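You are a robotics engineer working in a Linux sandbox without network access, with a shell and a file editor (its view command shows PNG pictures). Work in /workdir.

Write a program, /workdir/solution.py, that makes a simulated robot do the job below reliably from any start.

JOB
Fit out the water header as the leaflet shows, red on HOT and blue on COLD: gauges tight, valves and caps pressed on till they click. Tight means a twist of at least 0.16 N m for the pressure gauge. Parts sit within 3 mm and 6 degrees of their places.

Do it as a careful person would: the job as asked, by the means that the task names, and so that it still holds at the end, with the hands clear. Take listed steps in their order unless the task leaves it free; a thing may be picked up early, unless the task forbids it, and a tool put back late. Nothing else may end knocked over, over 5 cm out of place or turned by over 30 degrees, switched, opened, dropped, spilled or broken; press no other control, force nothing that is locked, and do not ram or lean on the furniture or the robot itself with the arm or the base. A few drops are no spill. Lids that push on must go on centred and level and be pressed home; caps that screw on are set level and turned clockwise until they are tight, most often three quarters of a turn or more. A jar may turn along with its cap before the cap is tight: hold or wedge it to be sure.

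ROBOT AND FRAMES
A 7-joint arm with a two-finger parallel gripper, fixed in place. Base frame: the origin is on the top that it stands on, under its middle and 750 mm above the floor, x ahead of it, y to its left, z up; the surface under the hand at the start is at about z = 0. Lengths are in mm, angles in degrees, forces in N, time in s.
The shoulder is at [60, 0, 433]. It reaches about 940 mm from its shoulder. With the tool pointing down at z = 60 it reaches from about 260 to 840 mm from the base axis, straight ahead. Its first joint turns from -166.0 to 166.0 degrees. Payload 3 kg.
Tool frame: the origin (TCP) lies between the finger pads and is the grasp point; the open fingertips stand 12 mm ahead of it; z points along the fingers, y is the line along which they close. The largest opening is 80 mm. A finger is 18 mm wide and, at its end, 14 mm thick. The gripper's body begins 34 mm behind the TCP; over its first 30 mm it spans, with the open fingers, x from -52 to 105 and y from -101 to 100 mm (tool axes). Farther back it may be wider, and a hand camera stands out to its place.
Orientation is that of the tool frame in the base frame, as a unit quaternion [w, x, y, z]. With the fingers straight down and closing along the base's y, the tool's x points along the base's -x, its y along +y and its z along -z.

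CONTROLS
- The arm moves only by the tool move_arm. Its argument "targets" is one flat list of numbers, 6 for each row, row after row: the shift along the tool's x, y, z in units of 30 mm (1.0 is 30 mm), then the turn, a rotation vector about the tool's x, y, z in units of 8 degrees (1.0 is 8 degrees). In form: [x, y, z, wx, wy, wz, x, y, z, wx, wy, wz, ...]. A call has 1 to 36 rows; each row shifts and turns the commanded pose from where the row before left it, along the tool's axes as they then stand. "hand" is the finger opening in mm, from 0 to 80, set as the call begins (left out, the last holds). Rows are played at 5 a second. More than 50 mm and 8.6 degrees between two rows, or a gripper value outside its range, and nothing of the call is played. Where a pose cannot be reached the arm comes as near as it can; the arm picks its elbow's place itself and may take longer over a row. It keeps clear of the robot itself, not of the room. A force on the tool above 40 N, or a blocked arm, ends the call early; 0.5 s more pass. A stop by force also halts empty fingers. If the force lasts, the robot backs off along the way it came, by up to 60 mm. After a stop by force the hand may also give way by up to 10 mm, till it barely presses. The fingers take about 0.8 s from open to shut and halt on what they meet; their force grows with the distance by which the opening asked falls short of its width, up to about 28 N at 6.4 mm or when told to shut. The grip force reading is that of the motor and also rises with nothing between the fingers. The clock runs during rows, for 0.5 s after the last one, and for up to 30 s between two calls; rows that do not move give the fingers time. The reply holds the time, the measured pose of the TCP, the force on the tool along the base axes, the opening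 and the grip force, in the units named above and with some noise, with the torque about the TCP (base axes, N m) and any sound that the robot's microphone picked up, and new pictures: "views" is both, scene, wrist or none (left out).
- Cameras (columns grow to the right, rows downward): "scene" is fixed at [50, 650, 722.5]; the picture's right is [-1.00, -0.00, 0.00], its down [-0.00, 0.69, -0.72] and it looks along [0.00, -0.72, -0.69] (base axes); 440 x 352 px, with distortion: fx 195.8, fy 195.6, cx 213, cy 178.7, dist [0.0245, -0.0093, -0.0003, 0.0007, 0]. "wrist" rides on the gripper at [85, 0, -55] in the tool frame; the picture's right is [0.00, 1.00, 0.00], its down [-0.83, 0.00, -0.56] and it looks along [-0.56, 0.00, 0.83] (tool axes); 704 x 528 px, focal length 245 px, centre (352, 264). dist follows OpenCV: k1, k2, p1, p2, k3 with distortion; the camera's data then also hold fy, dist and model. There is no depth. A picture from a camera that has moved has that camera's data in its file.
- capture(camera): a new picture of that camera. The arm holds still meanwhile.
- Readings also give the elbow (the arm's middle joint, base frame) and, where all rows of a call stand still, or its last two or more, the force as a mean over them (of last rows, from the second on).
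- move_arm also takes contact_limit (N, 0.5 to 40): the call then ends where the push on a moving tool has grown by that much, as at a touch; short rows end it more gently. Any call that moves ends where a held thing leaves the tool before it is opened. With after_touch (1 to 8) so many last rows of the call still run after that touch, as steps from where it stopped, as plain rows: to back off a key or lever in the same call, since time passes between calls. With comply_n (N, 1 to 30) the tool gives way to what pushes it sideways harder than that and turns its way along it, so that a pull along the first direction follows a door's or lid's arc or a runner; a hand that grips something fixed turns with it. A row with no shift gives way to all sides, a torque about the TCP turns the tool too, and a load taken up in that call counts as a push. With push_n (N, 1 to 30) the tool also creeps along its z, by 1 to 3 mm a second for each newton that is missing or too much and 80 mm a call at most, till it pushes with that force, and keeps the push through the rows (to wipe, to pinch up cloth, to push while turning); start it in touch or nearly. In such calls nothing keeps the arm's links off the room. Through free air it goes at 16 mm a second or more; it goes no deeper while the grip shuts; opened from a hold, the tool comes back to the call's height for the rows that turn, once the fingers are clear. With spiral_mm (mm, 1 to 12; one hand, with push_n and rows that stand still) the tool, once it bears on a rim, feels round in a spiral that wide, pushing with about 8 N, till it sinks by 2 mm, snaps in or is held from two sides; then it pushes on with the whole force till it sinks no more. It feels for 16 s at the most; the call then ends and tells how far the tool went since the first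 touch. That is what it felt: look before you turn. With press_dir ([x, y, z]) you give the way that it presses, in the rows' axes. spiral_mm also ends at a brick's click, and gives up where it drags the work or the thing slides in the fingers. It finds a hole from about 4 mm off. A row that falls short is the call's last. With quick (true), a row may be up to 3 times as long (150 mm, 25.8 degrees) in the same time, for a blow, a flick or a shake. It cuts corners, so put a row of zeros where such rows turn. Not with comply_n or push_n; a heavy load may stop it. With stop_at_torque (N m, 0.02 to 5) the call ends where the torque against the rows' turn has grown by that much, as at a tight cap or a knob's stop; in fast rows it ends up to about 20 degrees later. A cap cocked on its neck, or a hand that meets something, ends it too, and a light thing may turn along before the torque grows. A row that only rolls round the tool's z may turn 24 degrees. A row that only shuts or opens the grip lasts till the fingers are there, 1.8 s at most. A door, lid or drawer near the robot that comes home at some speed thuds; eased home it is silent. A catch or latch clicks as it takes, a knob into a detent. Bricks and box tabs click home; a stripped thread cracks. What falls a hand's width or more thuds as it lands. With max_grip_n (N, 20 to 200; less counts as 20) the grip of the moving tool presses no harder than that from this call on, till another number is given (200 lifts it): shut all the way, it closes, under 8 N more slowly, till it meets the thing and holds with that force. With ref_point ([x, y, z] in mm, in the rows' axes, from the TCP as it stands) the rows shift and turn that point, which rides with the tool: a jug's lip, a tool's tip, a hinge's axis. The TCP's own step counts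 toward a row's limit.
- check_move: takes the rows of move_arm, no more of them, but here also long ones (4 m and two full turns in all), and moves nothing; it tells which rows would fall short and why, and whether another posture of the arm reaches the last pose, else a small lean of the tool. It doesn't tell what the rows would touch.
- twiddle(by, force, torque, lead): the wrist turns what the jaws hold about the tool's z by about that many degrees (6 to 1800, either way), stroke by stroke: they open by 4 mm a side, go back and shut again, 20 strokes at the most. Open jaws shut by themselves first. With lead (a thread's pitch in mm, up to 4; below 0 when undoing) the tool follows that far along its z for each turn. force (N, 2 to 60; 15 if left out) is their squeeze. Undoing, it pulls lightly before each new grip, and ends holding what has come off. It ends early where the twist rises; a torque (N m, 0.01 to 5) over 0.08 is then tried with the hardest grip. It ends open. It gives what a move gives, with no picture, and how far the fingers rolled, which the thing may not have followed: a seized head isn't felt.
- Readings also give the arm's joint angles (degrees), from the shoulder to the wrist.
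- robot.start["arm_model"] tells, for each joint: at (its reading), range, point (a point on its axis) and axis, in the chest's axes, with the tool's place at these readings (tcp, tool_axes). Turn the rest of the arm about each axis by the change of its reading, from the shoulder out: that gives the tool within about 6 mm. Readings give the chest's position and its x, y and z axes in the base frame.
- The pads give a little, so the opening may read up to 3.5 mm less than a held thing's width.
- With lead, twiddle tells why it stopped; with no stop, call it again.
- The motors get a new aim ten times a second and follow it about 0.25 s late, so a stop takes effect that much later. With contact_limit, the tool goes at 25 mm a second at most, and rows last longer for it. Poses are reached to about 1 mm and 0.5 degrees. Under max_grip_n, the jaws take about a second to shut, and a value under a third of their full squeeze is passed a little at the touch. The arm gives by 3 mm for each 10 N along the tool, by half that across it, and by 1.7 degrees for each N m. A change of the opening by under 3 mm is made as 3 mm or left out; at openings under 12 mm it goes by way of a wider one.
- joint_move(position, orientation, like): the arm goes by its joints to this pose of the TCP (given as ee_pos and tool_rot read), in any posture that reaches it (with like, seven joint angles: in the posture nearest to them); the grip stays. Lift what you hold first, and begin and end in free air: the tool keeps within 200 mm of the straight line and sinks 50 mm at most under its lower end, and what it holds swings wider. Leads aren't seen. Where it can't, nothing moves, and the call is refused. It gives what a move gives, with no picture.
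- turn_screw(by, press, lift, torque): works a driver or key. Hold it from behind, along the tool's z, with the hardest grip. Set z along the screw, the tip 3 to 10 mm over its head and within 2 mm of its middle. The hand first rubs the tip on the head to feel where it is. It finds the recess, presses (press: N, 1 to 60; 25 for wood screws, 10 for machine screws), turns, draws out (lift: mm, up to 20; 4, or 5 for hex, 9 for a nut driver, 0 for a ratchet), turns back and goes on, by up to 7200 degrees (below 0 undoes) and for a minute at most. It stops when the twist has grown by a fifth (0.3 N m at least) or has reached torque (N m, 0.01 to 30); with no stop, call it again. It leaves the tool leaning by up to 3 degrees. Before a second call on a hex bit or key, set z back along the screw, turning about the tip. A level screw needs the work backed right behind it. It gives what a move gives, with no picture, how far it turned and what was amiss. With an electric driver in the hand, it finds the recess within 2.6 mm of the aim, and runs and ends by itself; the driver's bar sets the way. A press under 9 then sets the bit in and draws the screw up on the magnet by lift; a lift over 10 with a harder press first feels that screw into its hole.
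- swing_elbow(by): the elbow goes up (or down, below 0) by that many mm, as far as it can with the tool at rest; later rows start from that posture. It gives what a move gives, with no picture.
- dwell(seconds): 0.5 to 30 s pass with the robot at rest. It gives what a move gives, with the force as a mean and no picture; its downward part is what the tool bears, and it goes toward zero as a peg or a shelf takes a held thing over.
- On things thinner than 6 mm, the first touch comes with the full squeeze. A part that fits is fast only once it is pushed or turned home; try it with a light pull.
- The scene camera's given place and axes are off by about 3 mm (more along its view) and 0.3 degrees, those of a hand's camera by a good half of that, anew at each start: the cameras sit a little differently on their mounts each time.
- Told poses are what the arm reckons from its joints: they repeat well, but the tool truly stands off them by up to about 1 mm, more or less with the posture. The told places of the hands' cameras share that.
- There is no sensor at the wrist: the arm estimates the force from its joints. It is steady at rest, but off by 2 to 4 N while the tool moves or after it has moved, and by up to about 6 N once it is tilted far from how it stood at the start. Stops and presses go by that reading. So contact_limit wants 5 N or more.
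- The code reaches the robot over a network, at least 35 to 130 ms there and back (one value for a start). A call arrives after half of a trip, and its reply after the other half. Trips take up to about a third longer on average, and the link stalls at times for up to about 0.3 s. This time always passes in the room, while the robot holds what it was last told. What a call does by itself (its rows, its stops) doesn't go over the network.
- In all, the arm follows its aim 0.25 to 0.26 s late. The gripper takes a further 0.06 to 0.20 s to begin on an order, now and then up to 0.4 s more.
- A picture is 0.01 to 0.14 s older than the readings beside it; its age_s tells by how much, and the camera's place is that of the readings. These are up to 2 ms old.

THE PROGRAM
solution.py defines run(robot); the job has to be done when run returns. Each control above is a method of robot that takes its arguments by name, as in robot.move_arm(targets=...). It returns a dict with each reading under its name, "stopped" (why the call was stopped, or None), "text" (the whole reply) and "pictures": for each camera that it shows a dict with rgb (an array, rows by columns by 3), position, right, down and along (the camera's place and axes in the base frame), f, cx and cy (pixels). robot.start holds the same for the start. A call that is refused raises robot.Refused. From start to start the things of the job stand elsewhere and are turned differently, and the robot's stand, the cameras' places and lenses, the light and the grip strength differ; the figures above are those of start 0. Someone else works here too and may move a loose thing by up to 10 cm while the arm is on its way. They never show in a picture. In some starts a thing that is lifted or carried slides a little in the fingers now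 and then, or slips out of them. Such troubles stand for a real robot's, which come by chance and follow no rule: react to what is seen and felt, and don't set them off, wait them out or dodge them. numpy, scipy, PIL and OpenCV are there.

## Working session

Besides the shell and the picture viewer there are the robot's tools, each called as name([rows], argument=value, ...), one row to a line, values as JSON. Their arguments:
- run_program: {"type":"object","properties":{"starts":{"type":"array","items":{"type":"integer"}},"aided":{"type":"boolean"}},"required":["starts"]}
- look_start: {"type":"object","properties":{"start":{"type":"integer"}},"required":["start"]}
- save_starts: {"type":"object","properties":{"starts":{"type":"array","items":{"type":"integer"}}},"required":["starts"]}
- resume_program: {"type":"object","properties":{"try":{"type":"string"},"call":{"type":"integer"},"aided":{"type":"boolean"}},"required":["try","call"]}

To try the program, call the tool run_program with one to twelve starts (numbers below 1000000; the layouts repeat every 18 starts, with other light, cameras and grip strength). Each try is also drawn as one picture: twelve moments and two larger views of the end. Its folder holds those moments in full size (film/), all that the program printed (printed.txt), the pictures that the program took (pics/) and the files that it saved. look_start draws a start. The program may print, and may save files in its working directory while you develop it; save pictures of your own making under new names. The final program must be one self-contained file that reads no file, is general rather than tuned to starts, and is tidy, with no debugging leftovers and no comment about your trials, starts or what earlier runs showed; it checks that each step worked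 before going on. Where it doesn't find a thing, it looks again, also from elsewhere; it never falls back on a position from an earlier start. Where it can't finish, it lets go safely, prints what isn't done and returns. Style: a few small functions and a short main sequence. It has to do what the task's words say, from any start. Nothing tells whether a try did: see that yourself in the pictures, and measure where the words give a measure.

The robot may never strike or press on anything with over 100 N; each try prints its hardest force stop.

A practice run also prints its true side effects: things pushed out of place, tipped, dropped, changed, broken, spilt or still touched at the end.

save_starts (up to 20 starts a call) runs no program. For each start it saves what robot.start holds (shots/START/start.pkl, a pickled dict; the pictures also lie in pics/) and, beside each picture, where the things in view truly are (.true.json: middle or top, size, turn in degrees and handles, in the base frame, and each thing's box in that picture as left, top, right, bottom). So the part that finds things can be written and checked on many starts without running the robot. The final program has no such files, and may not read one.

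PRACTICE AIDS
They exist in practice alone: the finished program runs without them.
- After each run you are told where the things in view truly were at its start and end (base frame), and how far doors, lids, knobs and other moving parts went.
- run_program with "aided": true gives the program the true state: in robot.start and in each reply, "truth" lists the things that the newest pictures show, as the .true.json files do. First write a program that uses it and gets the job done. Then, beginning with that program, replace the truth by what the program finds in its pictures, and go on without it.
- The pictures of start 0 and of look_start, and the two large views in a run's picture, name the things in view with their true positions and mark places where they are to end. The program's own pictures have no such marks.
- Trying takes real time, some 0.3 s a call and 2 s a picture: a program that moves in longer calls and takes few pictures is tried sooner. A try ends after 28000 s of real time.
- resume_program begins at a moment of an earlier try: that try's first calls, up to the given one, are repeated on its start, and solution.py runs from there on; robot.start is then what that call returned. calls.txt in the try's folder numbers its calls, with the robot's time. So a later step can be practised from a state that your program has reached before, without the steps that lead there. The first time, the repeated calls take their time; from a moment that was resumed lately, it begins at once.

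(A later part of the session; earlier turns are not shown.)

View /workdir/view/scenes0.png

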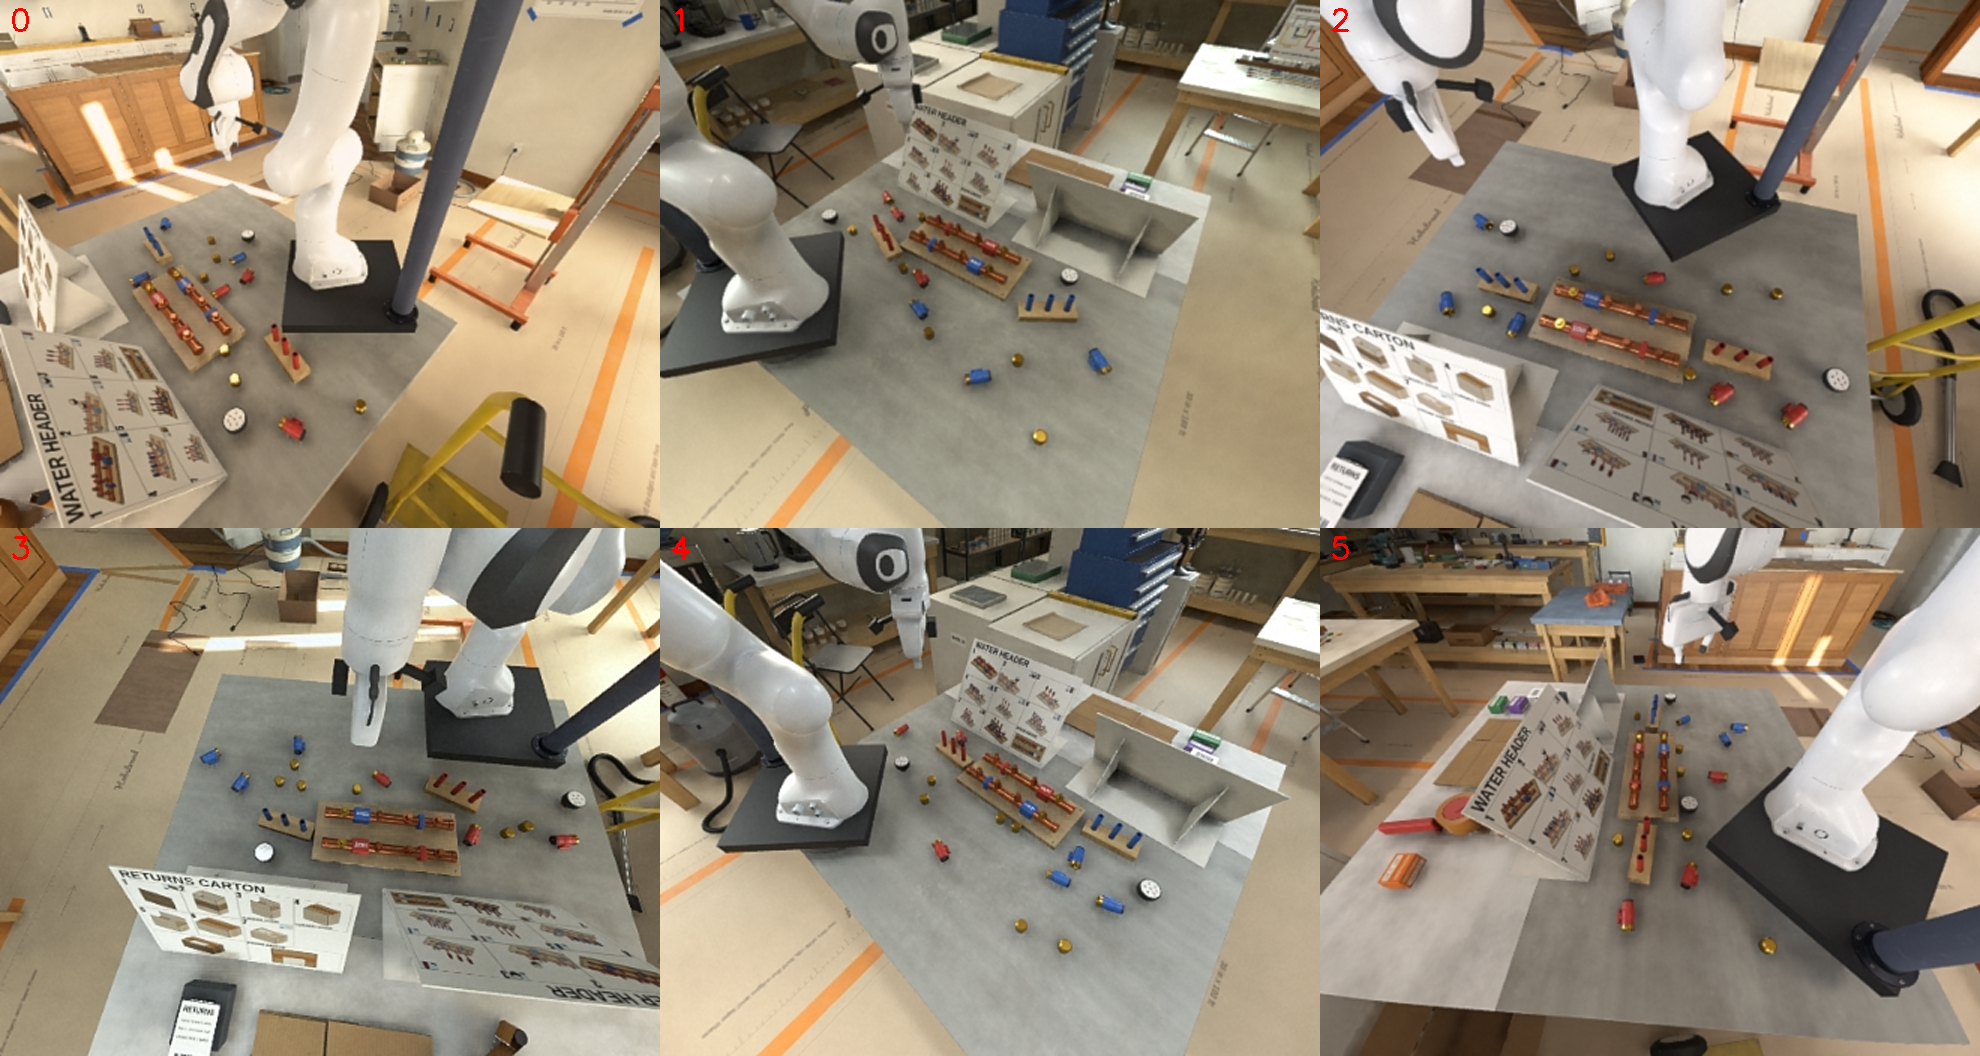

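View /workdir/view/wrists0.png

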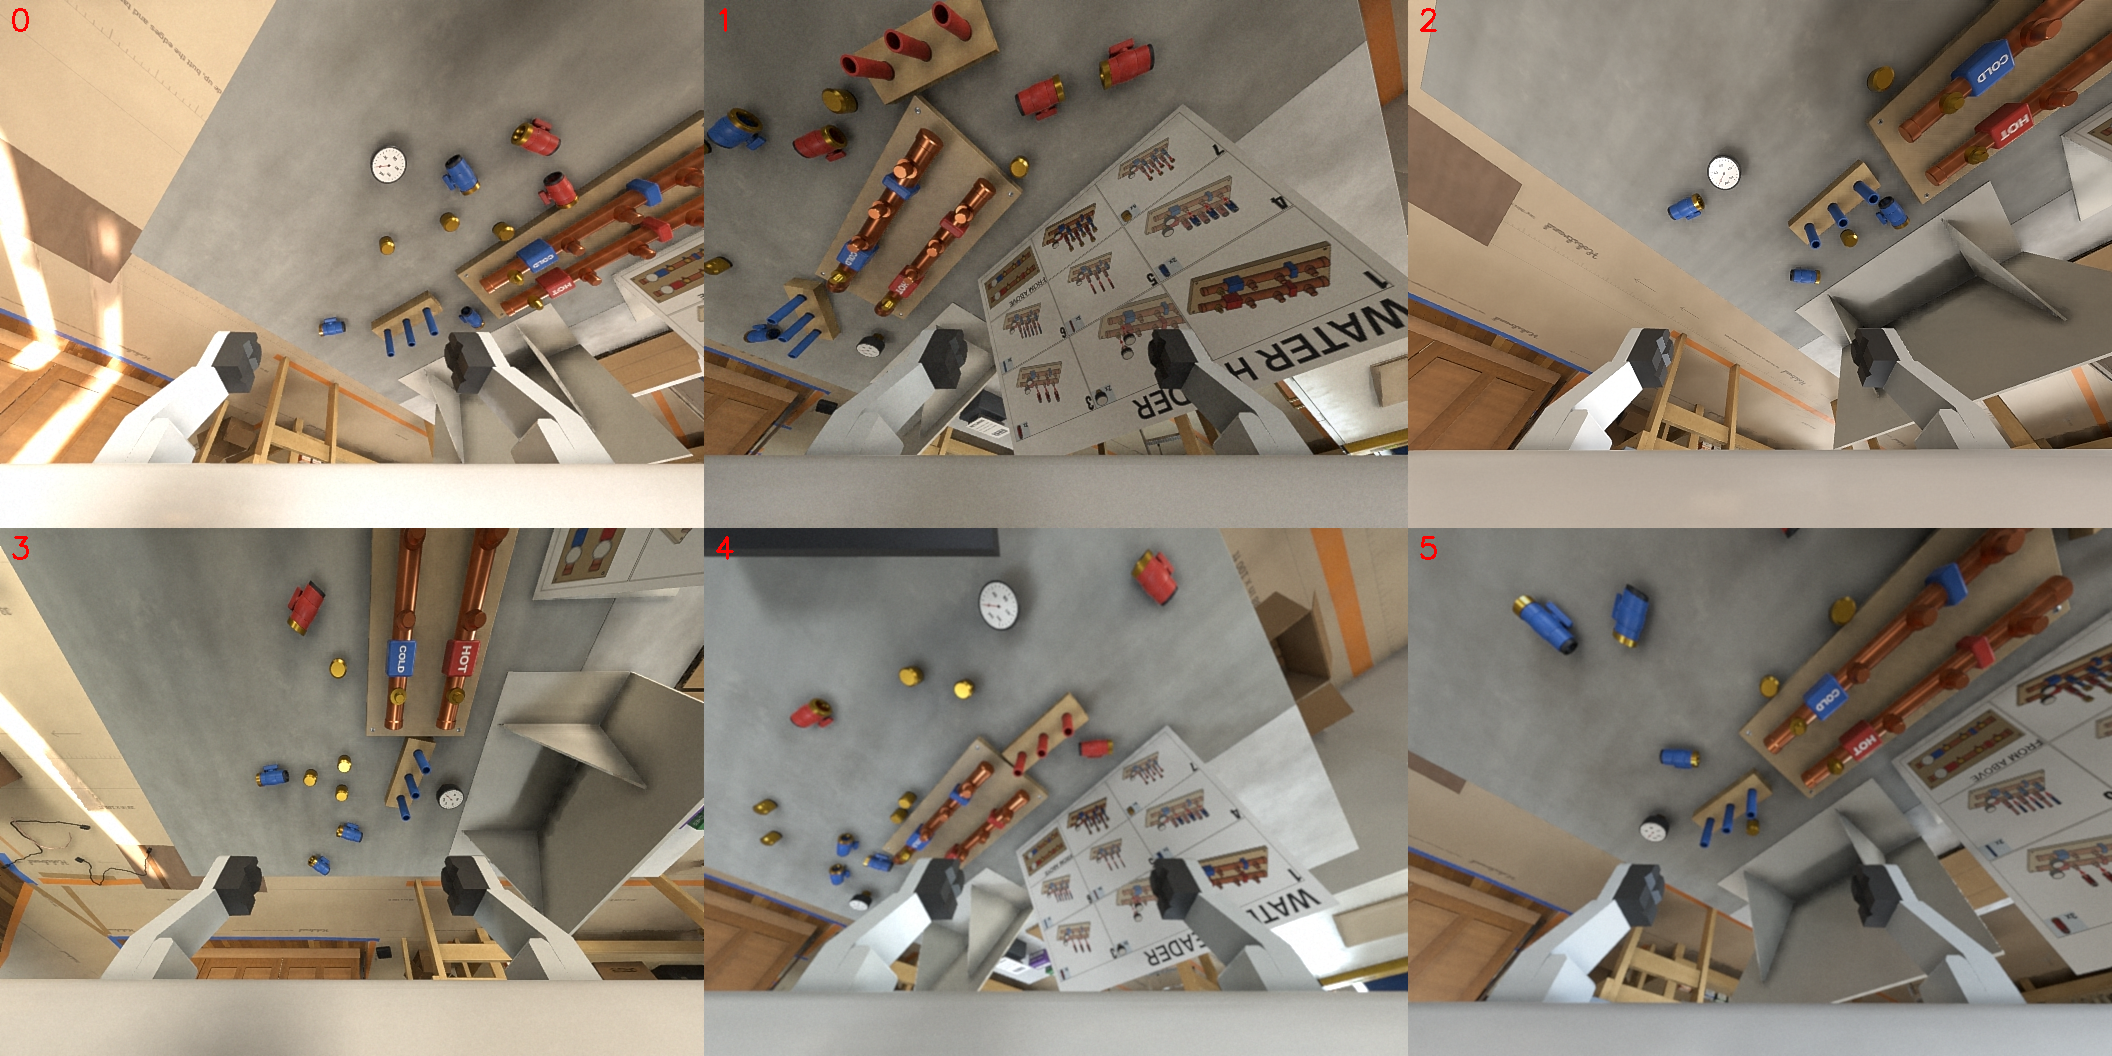

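View /workdir/view/scenes1.png

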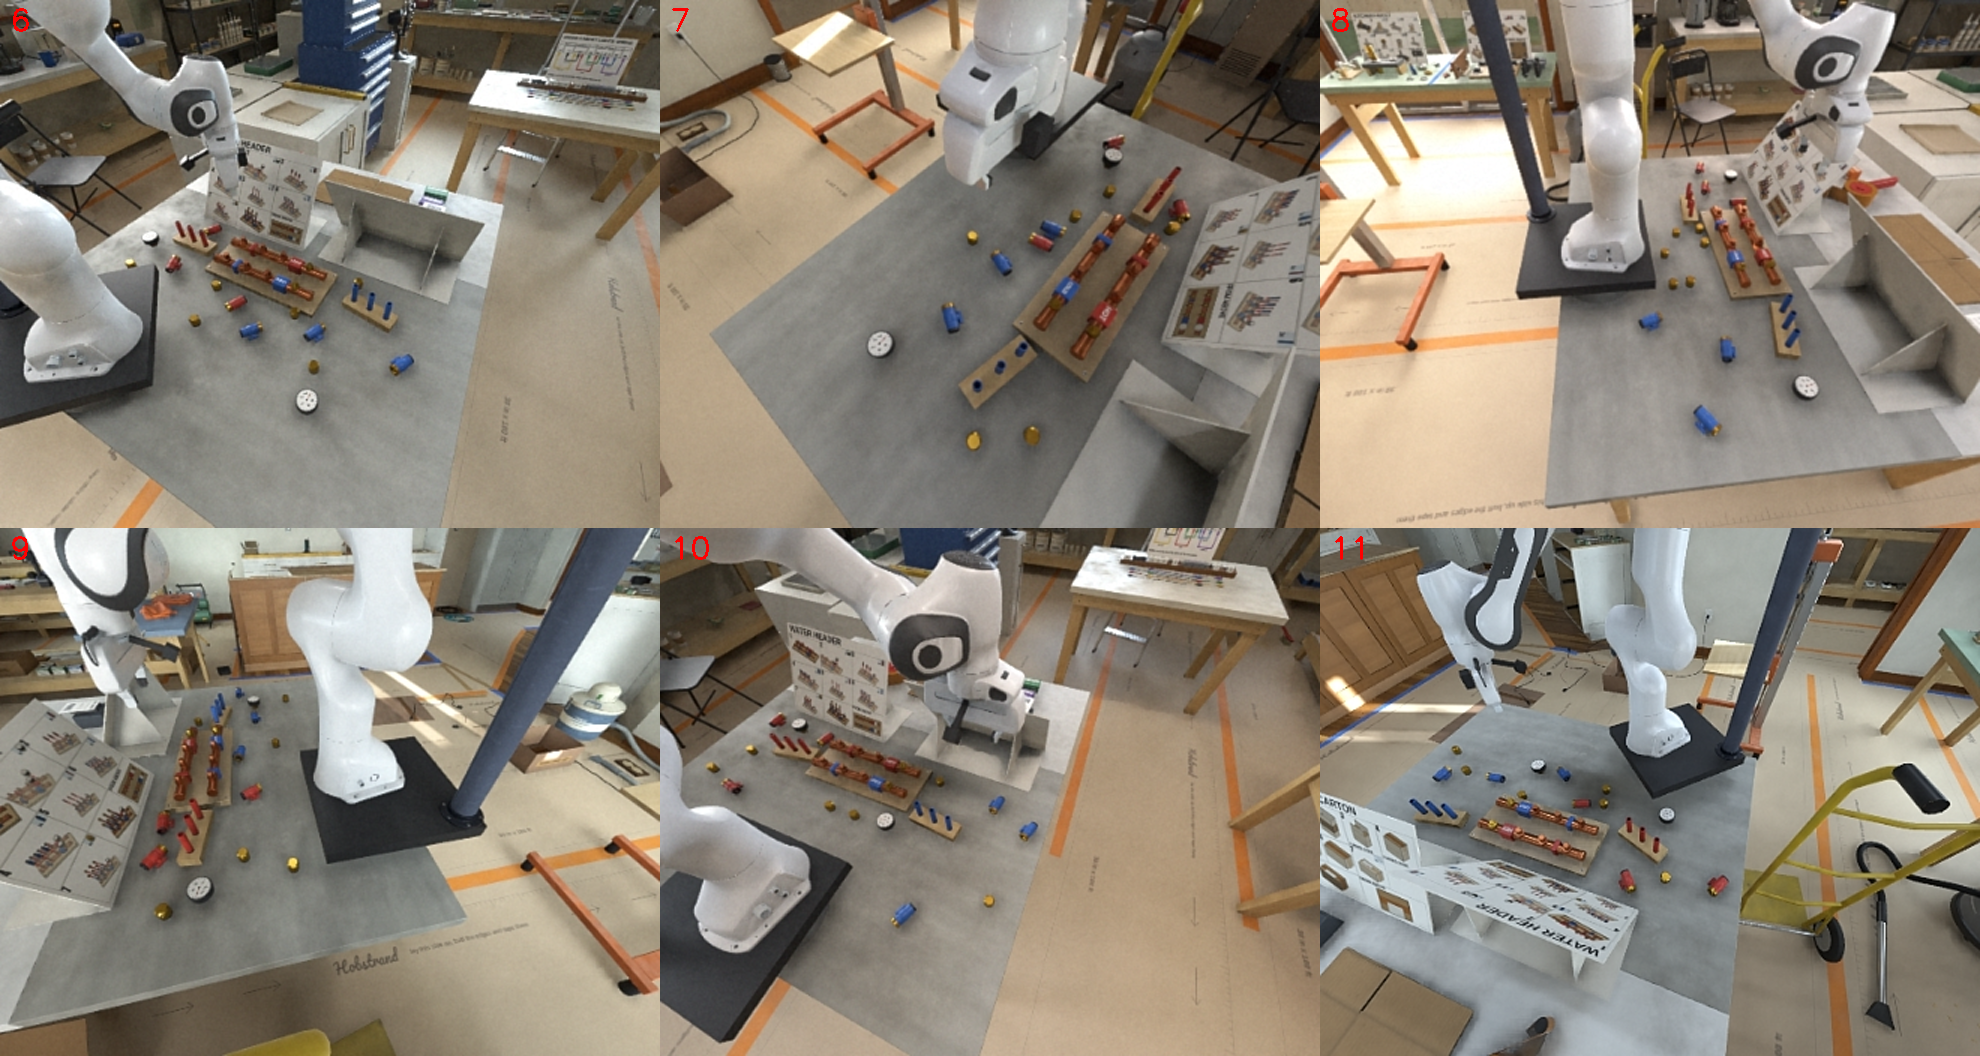

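View /workdir/view/scenes2.png

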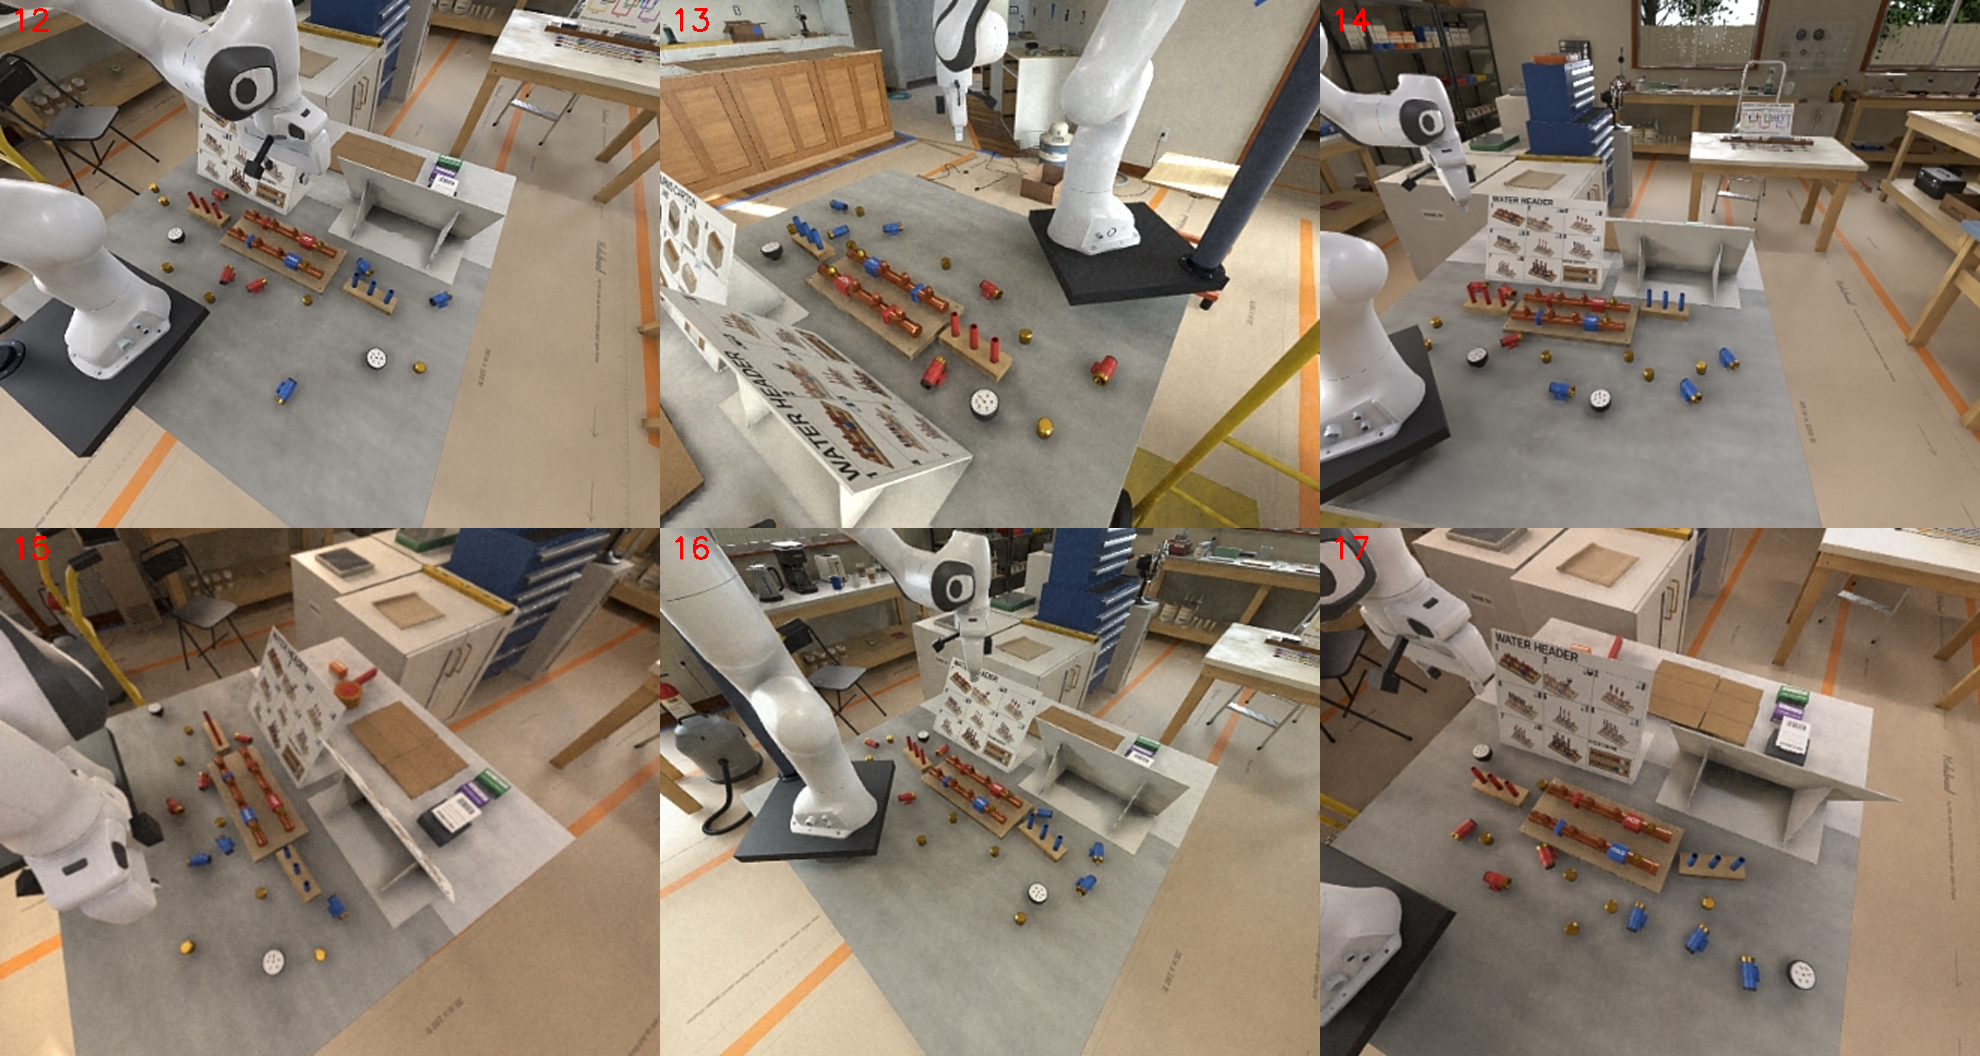

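```bash
cd /workdir; python3 -c "
import json
for i in range(18):
    t=json.load(open(f'shots/{i}/pics/000_wrist.true.json'))['things']
    print(i, len(t), sorted(set((x['name'],tuple(x['size']),x['tilt'],x['centre'][2]) for x in t)))
"
```

```text
0 16 [('blue pipe stub', (16.0, 16.0, 80.0), 0, 45.0), ('blue valve', (28.0, 38.0, 57.0), 90, 11.0), ('red pipe stub', (16.0, 16.0, 80.0), 0, 45.0), ('red valve', (28.0, 38.0, 57.0), 90, 11.0), ('test cap', (26.0, 25.0, 27.0), 0, 14.0)]
1 16 [('blue pipe stub', (16.0, 16.0, 80.0), 0, 45.0), ('blue valve', (28.0, 38.0, 57.0), 90, 11.0), ('red pipe stub', (16.0, 16.0, 80.0), 0, 45.0), ('red valve', (28.0, 38.0, 57.0), 90, 11.0), ('test cap', (26.0, 25.0, 27.0), 0, 14.0)]
2 16 [('blue pipe stub', (16.0, 16.0, 80.0), 0, 45.0), ('blue valve', (28.0, 38.0, 57.0), 90, 11.0), ('red pipe stub', (16.0, 16.0, 80.0), 0, 45.0), ('red valve', (28.0, 38.0, 57.0), 90, 11.0), ('test cap', (26.0, 25.0, 27.0), 0, 14.0)]
3 16 [('blue pipe stub', (16.0, 16.0, 80.0), 0, 45.0), ('blue valve', (28.0, 38.0, 57.0), 90, 11.0), ('red pipe stub', (16.0, 16.0, 80.0), 0, 45.0), ('red valve', (28.0, 38.0, 57.0), 90, 11.0), ('test cap', (26.0, 25.0, 27.0), 0, 14.0)]
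4 16 [('blue pipe stub', (16.0, 16.0, 80.0), 0, 45.0), ('blue valve', (28.0, 38.0, 57.0), 90, 11.0), ('red pipe stub', (16.0, 16.0, 80.0), 0, 45.0), ('red valve', (28.0, 38.0, 57.0), 90, 11.0), ('test cap', (26.0, 25.0, 27.0), 0, 14.0)]
5 16 [('blue pipe stub', (16.0, 16.0, 80.0), 0, 45.0), ('blue valve', (28.0, 38.0, 57.0), 90, 11.0), ('red pipe stub', (16.0, 16.0, 80.0), 0, 45.0), ('red valve', (28.0, 38.0, 57.0), 90, 11.0), ('test cap', (26.0, 25.0, 27.0), 0, 14.0)]
6 16 [('blue pipe stub', (16.0, 16.0, 80.0), 0, 45.0), ('blue valve', (28.0, 38.0, 57.0), 90, 11.0), ('red pipe stub', (16.0, 16.0, 80.0), 0, 45.0), ('red valve', (28.0, 38.0, 57.0), 90, 11.0), ('test cap', (26.0, 25.0, 27.0), 0, 14.0)]
7 16 [('blue pipe stub', (16.0, 16.0, 80.0), 0, 45.0), ('blue valve', (28.0, 38.0, 57.0), 90, 11.0), ('red pipe stub', (16.0, 16.0, 80.0), 0, 45.0), ('red valve', (28.0, 38.0, 57.0), 90, 11.0), ('test cap', (26.0, 25.0, 27.0), 0, 14.0)]
8 16 [('blue pipe stub', (16.0, 16.0, 80.0), 0, 45.0), ('blue valve', (28.0, 38.0, 57.0), 90, 11.0), ('red pipe stub', (16.0, 16.0, 80.0), 0, 45.0), ('red valve', (28.0, 38.0, 57.0), 90, 11.0), ('test cap', (26.0, 25.0, 27.0), 0, 14.0)]
9 16 [('blue pipe stub', (16.0, 16.0, 80.0), 0, 45.0), ('blue valve', (28.0, 38.0, 57.0), 90, 11.0), ('blue valve', (28.0, 38.0, 57.0), 91, 12.0), ('red pipe stub', (16.0, 16.0, 80.0), 0, 45.0), ('red valve', (28.0, 38.0, 57.0), 90, 11.0), ('test cap', (26.0, 25.0, 27.0), 0, 14.0)]
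10 16 [('blue pipe stub', (16.0, 16.0, 80.0), 0, 45.0), ('blue valve', (28.0, 38.0, 57.0), 90, 11.0), ('red pipe stub', (16.0, 16.0, 80.0), 0, 45.0), ('red valve', (28.0, 38.0, 57.0), 90, 11.0), ('test cap', (26.0, 25.0, 27.0), 0, 14.0)]
11 16 [('blue pipe stub', (16.0, 16.0, 80.0), 0, 45.0), ('blue valve', (28.0, 38.0, 57.0), 90, 11.0), ('red pipe stub', (16.0, 16.0, 80.0), 0, 45.0), ('red valve', (28.0, 38.0, 57.0), 90, 11.0), ('test cap', (26.0, 25.0, 27.0), 0, 14.0)]
12 16 [('blue pipe stub', (16.0, 16.0, 80.0), 0, 45.0), ('blue valve', (28.0, 38.0, 57.0), 90, 11.0), ('red pipe stub', (16.0, 16.0, 80.0), 0, 45.0), ('red valve', (28.0, 38.0, 57.0), 90, 11.0), ('test cap', (26.0, 25.0, 27.0), 0, 14.0)]
13 16 [('blue pipe stub', (16.0, 16.0, 80.0), 0, 45.0), ('blue valve', (28.0, 38.0, 57.0), 90, 11.0), ('red pipe stub', (16.0, 16.0, 80.0), 0, 45.0), ('red valve', (28.0, 38.0, 57.0), 90, 11.0), ('test cap', (26.0, 25.0, 27.0), 0, 14.0)]
14 16 [('blue pipe stub', (16.0, 16.0, 80.0), 0, 45.0), ('blue valve', (28.0, 38.0, 57.0), 90, 11.0), ('red pipe stub', (16.0, 16.0, 80.0), 0, 45.0), ('red valve', (28.0, 38.0, 57.0), 90, 11.0), ('test cap', (26.0, 25.0, 27.0), 0, 14.0)]
15 16 [('blue pipe stub', (16.0, 16.0, 80.0), 0, 45.0), ('blue valve', (28.0, 38.0, 57.0), 90, 11.0), ('red pipe stub', (16.0, 16.0, 80.0), 0, 45.0), ('red valve', (28.0, 38.0, 57.0), 90, 11.0), ('red valve', (28.0, 38.0, 57.0), 90, 14.0), ('test cap', (26.0, 25.0, 27.0), 0, 14.0)]
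16 16 [('blue pipe stub', (16.0, 16.0, 80.0), 0, 45.0), ('blue valve', (28.0, 38.0, 57.0), 90, 11.0), ('red pipe stub', (16.0, 16.0, 80.0), 0, 45.0), ('red valve', (28.0, 38.0, 57.0), 90, 11.0), ('test cap', (26.0, 25.0, 27.0), 0, 14.0)]
17 16 [('blue pipe stub', (16.0, 16.0, 80.0), 0, 45.0), ('blue valve', (28.0, 38.0, 57.0), 90, 11.0), ('red pipe stub', (16.0, 16.0, 80.0), 0, 45.0), ('red valve', (28.0, 38.0, 57.0), 90, 11.0), ('red valve', (28.0, 38.0, 57.0), 91, 12.0), ('test cap', (26.0, 25.0, 27.0), 0, 14.0)]
```

```bash
cd /workdir; cat > dev/g.py <<'E'
import pickle,numpy as np
def ray(c,u,v):
    return np.array(c['along'])+np.array(c['right'])*(u-c['cx'])/c['f']+np.array(c['down'])*(v-c['cy'])/c['f']
def onz(c,u,v,z):
    d=ray(c,u,v);p=np.array(c['position']);return p+d*(z-p[2])/d[2]
if __name__=='__main__':
    s=pickle.load(open('shots/1/start.pkl','rb'));c=s['pictures']['wrist']
    for uv in [(474,109),(274,281),(215,97),(318,185),(112,276),(215,330)]:
        print(uv,onz(c,*uv,0).round(),onz(c,*uv,12).round())
E
python3 dev/g.py
cat > dev/base.py <<'E'
import numpy as np, cv2, pickle
from scipy.spatial.transform import Rotation as Rot
CAM=np.array([85,0,-55.]); 
def quat2R(q): return Rot.from_quat([q[1],q[2],q[3],q[0]]).as_matrix()
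def R2quat(R):
    q=Rot.from_matrix(R).as_quat(); return [q[3],q[0],q[1],q[2]]
def tool(yaw,pitch=0):
    """yaw: heading of the camera's view; pitch>0 swings the fingers forward"""
    return Rot.from_euler('z',yaw,degrees=True).as_matrix()@Rot.from_euler('y',-pitch,degrees=True).as_matrix()@np.diag([-1.,1,-1])
class Arm:
    def __init__(s,robot):
        s.r=robot; s.last=robot.start; s.sync(); s.n=0
    def sync(s):
        s.p=np.array(s.last['ee_pos'],float); s.R=quat2R(s.last['tool_rot'])
    def rows(s,p,R,step=45,turn=8):
        rv=Rot.from_matrix(s.R.T@R).as_rotvec(degrees=True)
        n=max(1,int(np.ceil(max(np.linalg.norm(p-s.p)/step,np.linalg.norm(rv)/turn))))
        out=[];Rc=s.R
        for i in range(n):
            out.append(list(Rc.T@(p-s.p)/n/30)+list(rv/n/8))
            Rc=Rc@Rot.from_rotvec(rv/n,degrees=True).as_matrix()
        return out
    def go(s,p,R=None,step=45,turn=8,**k):
        p=np.array(p,float); R=s.R if R is None else R
        rows=s.rows(p,R,step,turn)
        while rows:
            part,rows=rows[:36],rows[36:]
            s.last=s.r.move_arm(targets=[float(x) for r in part for x in r],**k)
            if s.last['stopped']: break
        s.p,s.R=p,R
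        e=np.array(s.last['ee_pos'])-p
        print('go',p.round(1),'err',e.round(1),'ang',round(np.degrees(Rot.from_matrix(quat2R(s.last['tool_rot']).T@R).magnitude()),2),'F',s.last['wrist_force'],'gap',s.last['finger_gap'],'j',s.last['joint angles'],s.last['stopped'])
        if s.last['stopped']: s.sync()
        return s.last
    def shot(s):
        r=s.r.capture(camera='wrist'); return r['pictures']['wrist']
    def look(s,target,dist,yaw,pitch):
        R=tool(yaw,pitch); along=R@np.array([-.5624,0,.8269])
        s.go(np.array(target)-along*dist-R@CAM,R)
        return s.shot()
E
cat dev/base.py > solution.py; cat >> solution.py <<'E'
def run(robot):
    a=Arm(robot)
    print(robot.start['text'])
    a.go([300,200,320],tool(45,0))
    a.shot()
    print(a.last['text'])
    a.go([300,200,260],tool(45,25))
    a.shot()
    a.go([380,250,240],tool(45,25))
    a.shot()
    a.go([400,100,200],tool(45,-20))
    a.shot()
    a.go([400,100,160],tool(45,0))
    a.shot()
E
```

```text
(474, 109) [309. 537.   0.] [309. 532.  12.]
(274, 281) [591. 228.   0.] [582. 233.  12.]
(215, 97) [296. 206.   0.] [296. 212.  12.]
(318, 185) [406. 328.   0.] [403. 329.  12.]
(112, 276) [579. -80.   0.] [570. -65.  12.]
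(215, 330) [732.  69.   0.] [718.  79.  12.]
```

run_program(starts=[1], aided=true)

```text
start 1: the program ran to its end; ended at 8 s after 10 calls; force stops 0; side effects: none; picture: runs/003_start1/film.png
truly, at the start (base frame, mm): red pipe stub middle [271.0, 188.0, 45.0], turned -70.0 degrees; red pipe stub middle [255.0, 235.0, 45.0], turned -70.0 degrees; red pipe stub middle [238.0, 282.0, 45.0], turned -70.0 degrees; blue pipe stub middle [614.0, -107.0, 45.0], turned -14.0 degrees; blue pipe stub middle [662.0, -119.0, 45.0], turned -14.0 degrees; blue pipe stub middle [711.0, -131.0, 45.0], turned -14.0 degrees; red valve middle [351.0, 65.0, 11.0], turned 16.0 degrees; test cap middle [148.0, 311.0, 14.0], turned -118.0 degrees; red valve middle [261.0, 459.0, 11.0], turned -163.0 degrees; test cap middle [300.0, 113.0, 14.0], turned 69.0 degrees; red valve middle [300.0, 361.0, 11.0], turned 19.0 degrees; test cap middle [377.0, 329.0, 14.0], turned 15.0 degrees; blue valve middle [447.0, -246.0, 11.0], turned 88.0 degrees; test cap middle [544.0, -397.0, 14.0], turned -176.0 degrees; blue valve middle [731.0, -274.0, 11.0], turned -173.0 degrees; test cap middle [350.0, -115.0, 14.0], turned 81.0 degrees
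truly, at the end (base frame, mm): red pipe stub middle [271.0, 188.0, 45.0], turned -70.0 degrees; red pipe stub middle [255.0, 235.0, 45.0], turned -70.0 degrees; red pipe stub middle [238.0, 282.0, 45.0], turned -70.0 degrees; blue pipe stub middle [614.0, -107.0, 45.0], turned -14.0 degrees; blue pipe stub middle [662.0, -119.0, 45.0], turned -14.0 degrees; blue pipe stub middle [711.0, -131.0, 45.0], turned -14.0 degrees; red valve middle [351.0, 65.0, 11.0], turned 16.0 degrees; test cap middle [148.0, 311.0, 14.0], turned -118.0 degrees; red valve middle [261.0, 459.0, 11.0], turned -163.0 degrees; test cap middle [300.0, 113.0, 14.0], turned 69.0 degrees; red valve middle [300.0, 361.0, 11.0], turned 19.0 degrees; test cap middle [377.0, 329.0, 14.0], turned 15.0 degrees; blue valve middle [447.0, -246.0, 11.0], turned 88.0 degrees; test cap middle [544.0, -397.0, 14.0], turned -176.0 degrees; blue valve middle [731.0, -274.0, 11.0], turned -173.0 degrees; test cap middle [350.0, -115.0, 14.0], turned 81.0 degrees
time_s: 0.0
ee_pos: [381.6, 380.1, 319.3]
tool_rot: [0.0, 0.0, 1.0, 0.0]
wrist_force: [0.0, 0.0, 0.0]
wrist_torque: [0.0, 0.0, 0.0]
finger_gap: 80.0
finger_force: 0.1
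joint angles: [49.5, 0.6, 0.2, 136.0, 0.0, 43.4, 49.8]
elbow: [115.0, 64.8, 748.1]
chest position: [-0.0, 0.0, 433.0]
chest axes: [[1.0, 0.0002, 0.0], [-0.0002, 1.0, 0.0], [0.0, 0.0, 1.0]]
go [300. 200. 320.] err [-1.  -0.3 -0.9] ang 0.6 F [0.0, 1.7, 2.3] gap 80.0 j [46.8, -33.8, -8.3, 169.0, -6.5, 44.2, -0.7] None
time_s: 1.8
ee_pos: [299.0, 199.7, 319.1]
tool_rot: [0.004, -0.384, 0.923, 0.003]
wrist_force: [0.0, 1.7, 2.3]
wrist_torque: [-0.09, -0.06, 0.11]
finger_gap: 80.0
finger_force: 0.0
joint angles: [46.8, -33.8, -8.3, 169.0, -6.5, 44.2, -0.7]
elbow: [-5.0, -87.1, 741.1]
joints allow a turn about the tool's z of: [150.0, -250.0]
chest position: [-0.0, 0.0, 433.0]
chest axes: [[1.0, 0.0, 0.0], [0.0, 1.0, 0.0], [0.0, 0.0, 1.0]]
go [300. 200. 260.] err [-0.1 -0.4 42.8] ang 18.01 F [-0.7, -0.8, -0.2] gap 80.0 j [58.0, -36.1, -25.2, 173.7, -23.8, 34.9, 10.4] None
go [380. 250. 240.] err [-7.  -7.9 15.2] ang 18.0 F [-1.2, 0.2, -0.3] gap 80.0 j [68.5, -9.2, -33.8, 161.2, -11.9, 19.9, 0.8] None
go [400. 100. 200.] err [-12.5 -13.5  46.1] ang 17.68 F [-1.3, -0.7, -1.2] gap 80.0 j [60.6, 5.6, -38.6, 143.2, -11.6, 67.9, -16.2] None
go [400. 100. 160.] err [-21.4 -21.9  47.8] ang 17.74 F [-0.7, 0.1, 0.2] gap 80.0 j [57.1, -2.2, -41.2, 158.5, -15.8, 39.8, -15.5] None
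```

```bash
cd /workdir; ls runs/003_start1 runs/003_start1/*/; cat runs/003_start1/calls.txt; cat runs/003_start1/pics/002_wrist.true.json | head -c 600
```

```text
runs/003_start1:
calls.txt
film
film.png
pics
printed.txt
solution.py

runs/003_start1/film/:
00_0s.png
01_0s.png
02_0s.png
03_6s.png
04_6s.png
05_6s.png
06_6s.png
07_6s.png
08_6s.png
09_8s.png
10_8s.png
11_8s.png

runs/003_start1/pics/:
000_scene.json
000_scene.png
000_wrist.json
000_wrist.png
002_wrist.json
002_wrist.png
004_wrist.json
004_wrist.png
006_wrist.json
006_wrist.png
009_wrist.json
009_wrist.png
011_wrist.json
011_wrist.png
1 1.8 s move_arm
2 1.9 s capture
3 3.0 s move_arm
4 3.0 s capture
5 4.5 s move_arm
6 4.6 s capture
7 6.3 s move_arm
8 6.5 s capture
9 7.7 s move_arm
10 7.7 s capturecat: runs/003_start1/pics/002_wrist.true.json: No such file or directory
```

View /workdir/runs/003_start1/film.png

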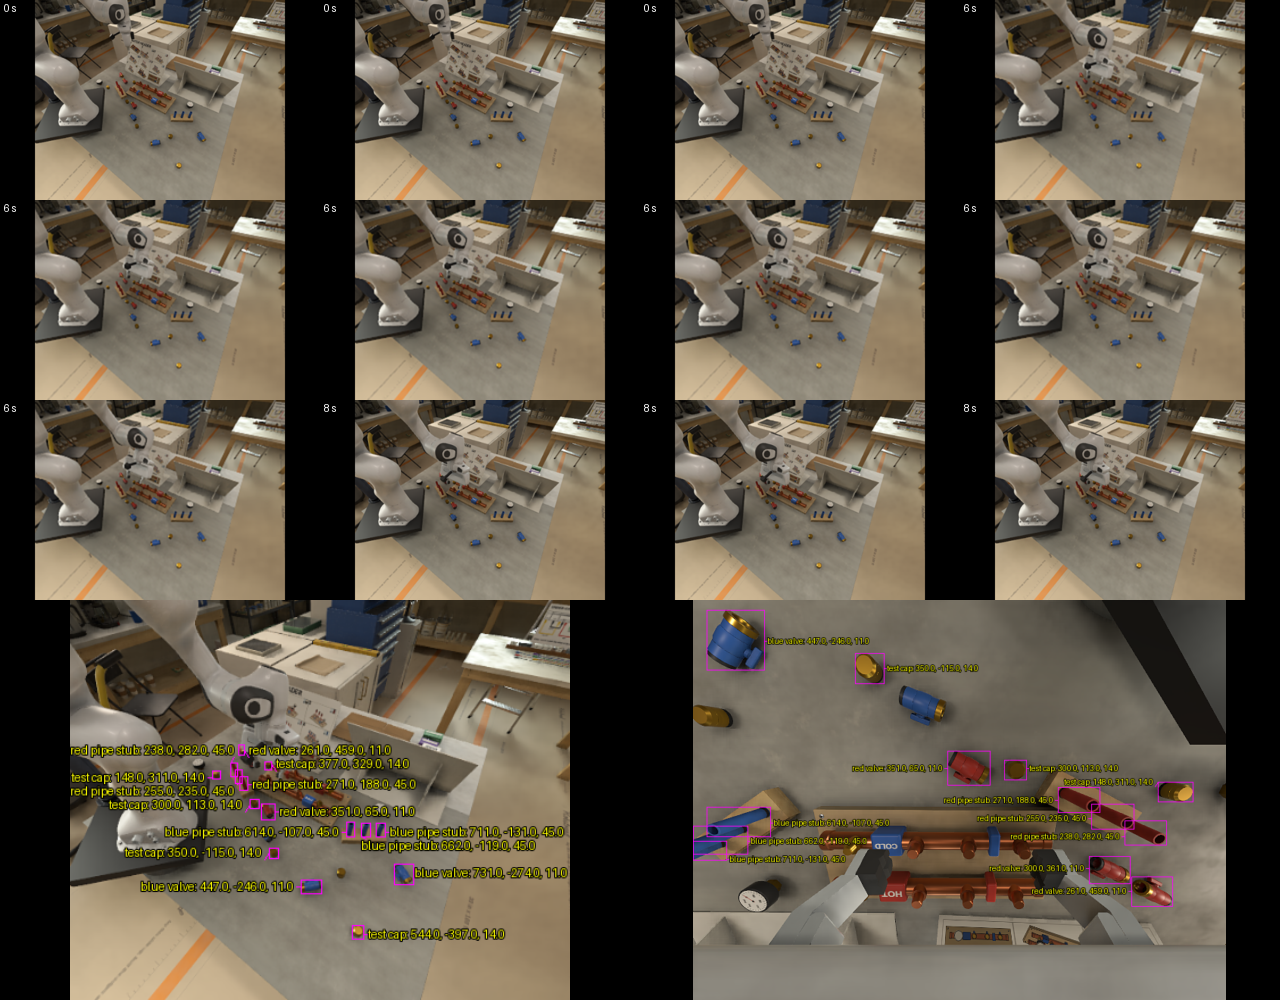

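View /workdir/runs/003_start1/pics/006_wrist.png

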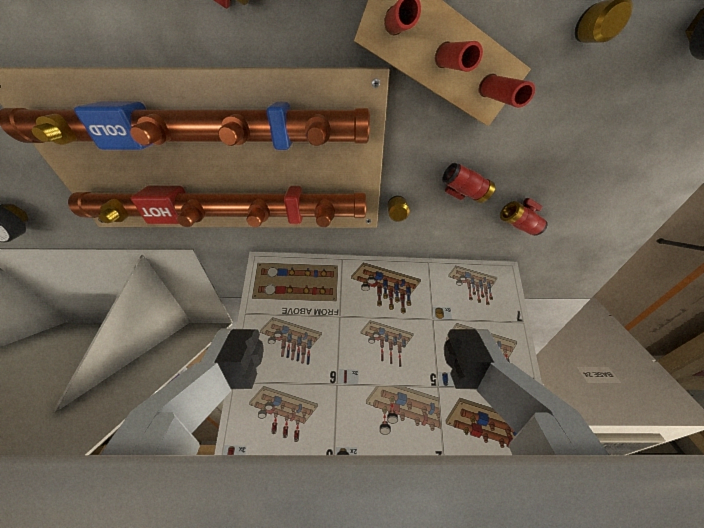

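View /workdir/runs/003_start1/pics/009_wrist.png

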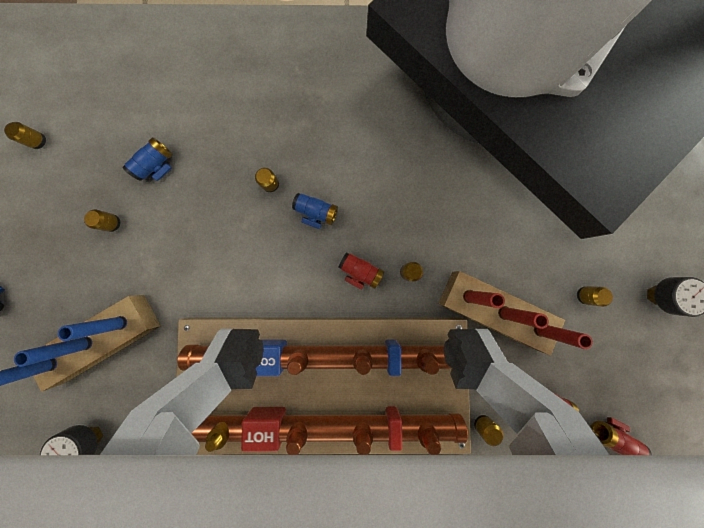

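```bash
cd /workdir; cat > dev/t1.py <<'E'
import json,numpy as np,sys,pickle
sys.path.insert(0,'dev')
from g import *
def tri(obs):
    A=np.zeros((3,3));b=np.zeros(3)
    for c,(u,v) in obs:
        d=ray(c,u,v);d/=np.linalg.norm(d);M=np.eye(3)-np.outer(d,d);A+=M;b+=M@np.array(c['position'])
    return np.linalg.solve(A,b)
L=lambda n:json.load(open(f'runs/003_start1/pics/{n}_wrist.json'))
c0,c6,c9=L('000'),L('006'),L('009')
print(tri([(c0,(474,109)),(c6,(518,262))]),tri([(c0,(274,281)),(c6,(249,252))]))
print(tri([(c0,(460,287)),(c6,(440,388))]), tri([(c0,(386,334)),(c6,(338,385))]))
# plinth corners
for n in range(18):
    s=pickle.load(open(f'shots/{n}/start.pkl','rb'))
    m=s['arm_model']
    if n<3:
        for k,v in m.items(): print(k,v)
E
python3 dev/t1.py
```

```text
[305.83026797 531.63852451  12.58784644] [587.74434996 229.67304886   3.95930931]
[468.19185452 499.1804908  163.50928285] [584.64684803 427.30650629 140.91562513]
at [-46.73, -17.02, -0.84, 152.54, -0.35, 44.51, -47.3]
range [[-164.0, 164.0], [-99.0, 99.0], [-164.0, 164.0], [6.0, 174.0], [-164.0, 164.0], [-33.0, 179.0], [-209.0, 119.0]]
point [[60.0, 0.0, 0.0], [60.0, 0.0, 0.0], [-3.4, 67.4, 302.2], [49.8, 9.1, 326.3], [271.9, -232.2, 110.2], [271.9, -232.2, 110.2], [331.6, -296.8, 3.2]]
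axis [[0.0, 0.0, 1.0], [0.7281, 0.6855, 0.0], [-0.2007, 0.2132, 0.9562], [0.7376, 0.6753, 0.0043], [0.4754, -0.5148, -0.7134], [0.7346, 0.6785, 0.0], [-0.0003, 0.0003, -1.0]]
slides [False, False, False, False, False, False, False]
tcp [331.5, -296.7, -96.8]
tool_axes [[-1.0, -0.0004, 0.0003], [-0.0004, 1.0, 0.0003], [-0.0003, 0.0003, -1.0]]
at [49.55, 0.57, 0.2, 135.95, -0.02, 43.42, 49.77]
range [[-164.0, 164.0], [-99.0, 99.0], [-164.0, 164.0], [6.0, 174.0], [-164.0, 164.0], [-33.0, 179.0], [-209.0, 119.0]]
point [[60.0, 0.0, 0.0], [60.0, 0.0, 0.0], [62.0, 2.4, 316.0], [115.3, 65.4, 315.2], [324.7, 312.7, 93.3], [324.7, 312.7, 93.3], [381.7, 379.9, -13.6]]
axis [[0.0, 0.0, 1.0], [-0.7609, 0.6488, 0.0], [0.0064, 0.0076, 1.0], [-0.7632, 0.6462, 0.0], [0.4446, 0.5251, -0.7257], [-0.7634, 0.646, -0.0002], [0.0007, 0.0006, -1.0]]
slides [False, False, False, False, False, False, False]
tcp [381.7, 380.0, -113.6]
tool_axes [[-1.0, 0.0001, -0.0007], [0.0001, 1.0, 0.0006], [0.0007, 0.0006, -1.0]]
at [-2.45, -14.9, -7.07, 147.29, -2.43, 47.55, -7.62]
range [[-164.0, 164.0], [-99.0, 99.0], [-164.0, 164.0], [6.0, 174.0], [-164.0, 164.0], [-33.0, 179.0], [-209.0, 119.0]]
point [[60.0, 0.0, 0.0], [60.0, 0.0, 0.0], [-21.2, 3.5, 305.4], [57.4, -10.0, 326.5], [392.9, -58.5, 128.0], [392.9, -58.5, 128.0], [480.0, -70.2, 20.9]]
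axis [[0.0, 0.0, 1.0], [0.0428, 0.9991, 0.0], [-0.2569, 0.011, 0.9664], [0.1612, 0.9864, 0.0316], [0.7311, -0.0978, -0.6752], [0.1329, 0.9911, 0.0003], [-0.0004, 0.0004, -1.0]]
slides [False, False, False, False, False, False, False]
tcp [480.0, -70.1, -79.1]
tool_axes [[-1.0, 0.0004, 0.0004], [0.0004, 1.0, 0.0004], [-0.0004, 0.0004, -1.0]]
```

```bash
cd /workdir; cat >> dev/g.py <<'E'
def tri(obs):
    A=np.zeros((3,3));b=np.zeros(3)
    for c,(u,v) in obs:
        d=ray(c,u,v);d/=np.linalg.norm(d);M=np.eye(3)-np.outer(d,d);A+=M;b+=M@np.array(c['position'])
    return np.linalg.solve(A,b)
def load(path):
    import json,cv2
    c=json.load(open(path+'.json'))
    for k in ('position','right','down','along'): c[k]=np.array(c[k],float)
    c['rgb']=cv2.imread(path+'.png')[:,:,::-1].copy(); return c
def proj(c,P):
    d=np.asarray(P,float)-c['position']; z=d@c['along']
    return np.stack([c['cx']+c['f']*(d@c['right'])/z,c['cy']+c['f']*(d@c['down'])/z],-1)
E
python3 - <<'E'
import sys; sys.path.insert(0,'dev')
from g import *
import cv2
ims=[load(f'runs/003_start1/pics/{n}_wrist')['rgb'][:,:,::-1] for n in ('002','004')]
cv2.imwrite('view/a.png',np.hstack(ims))
E
```

```text
(no output)
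```

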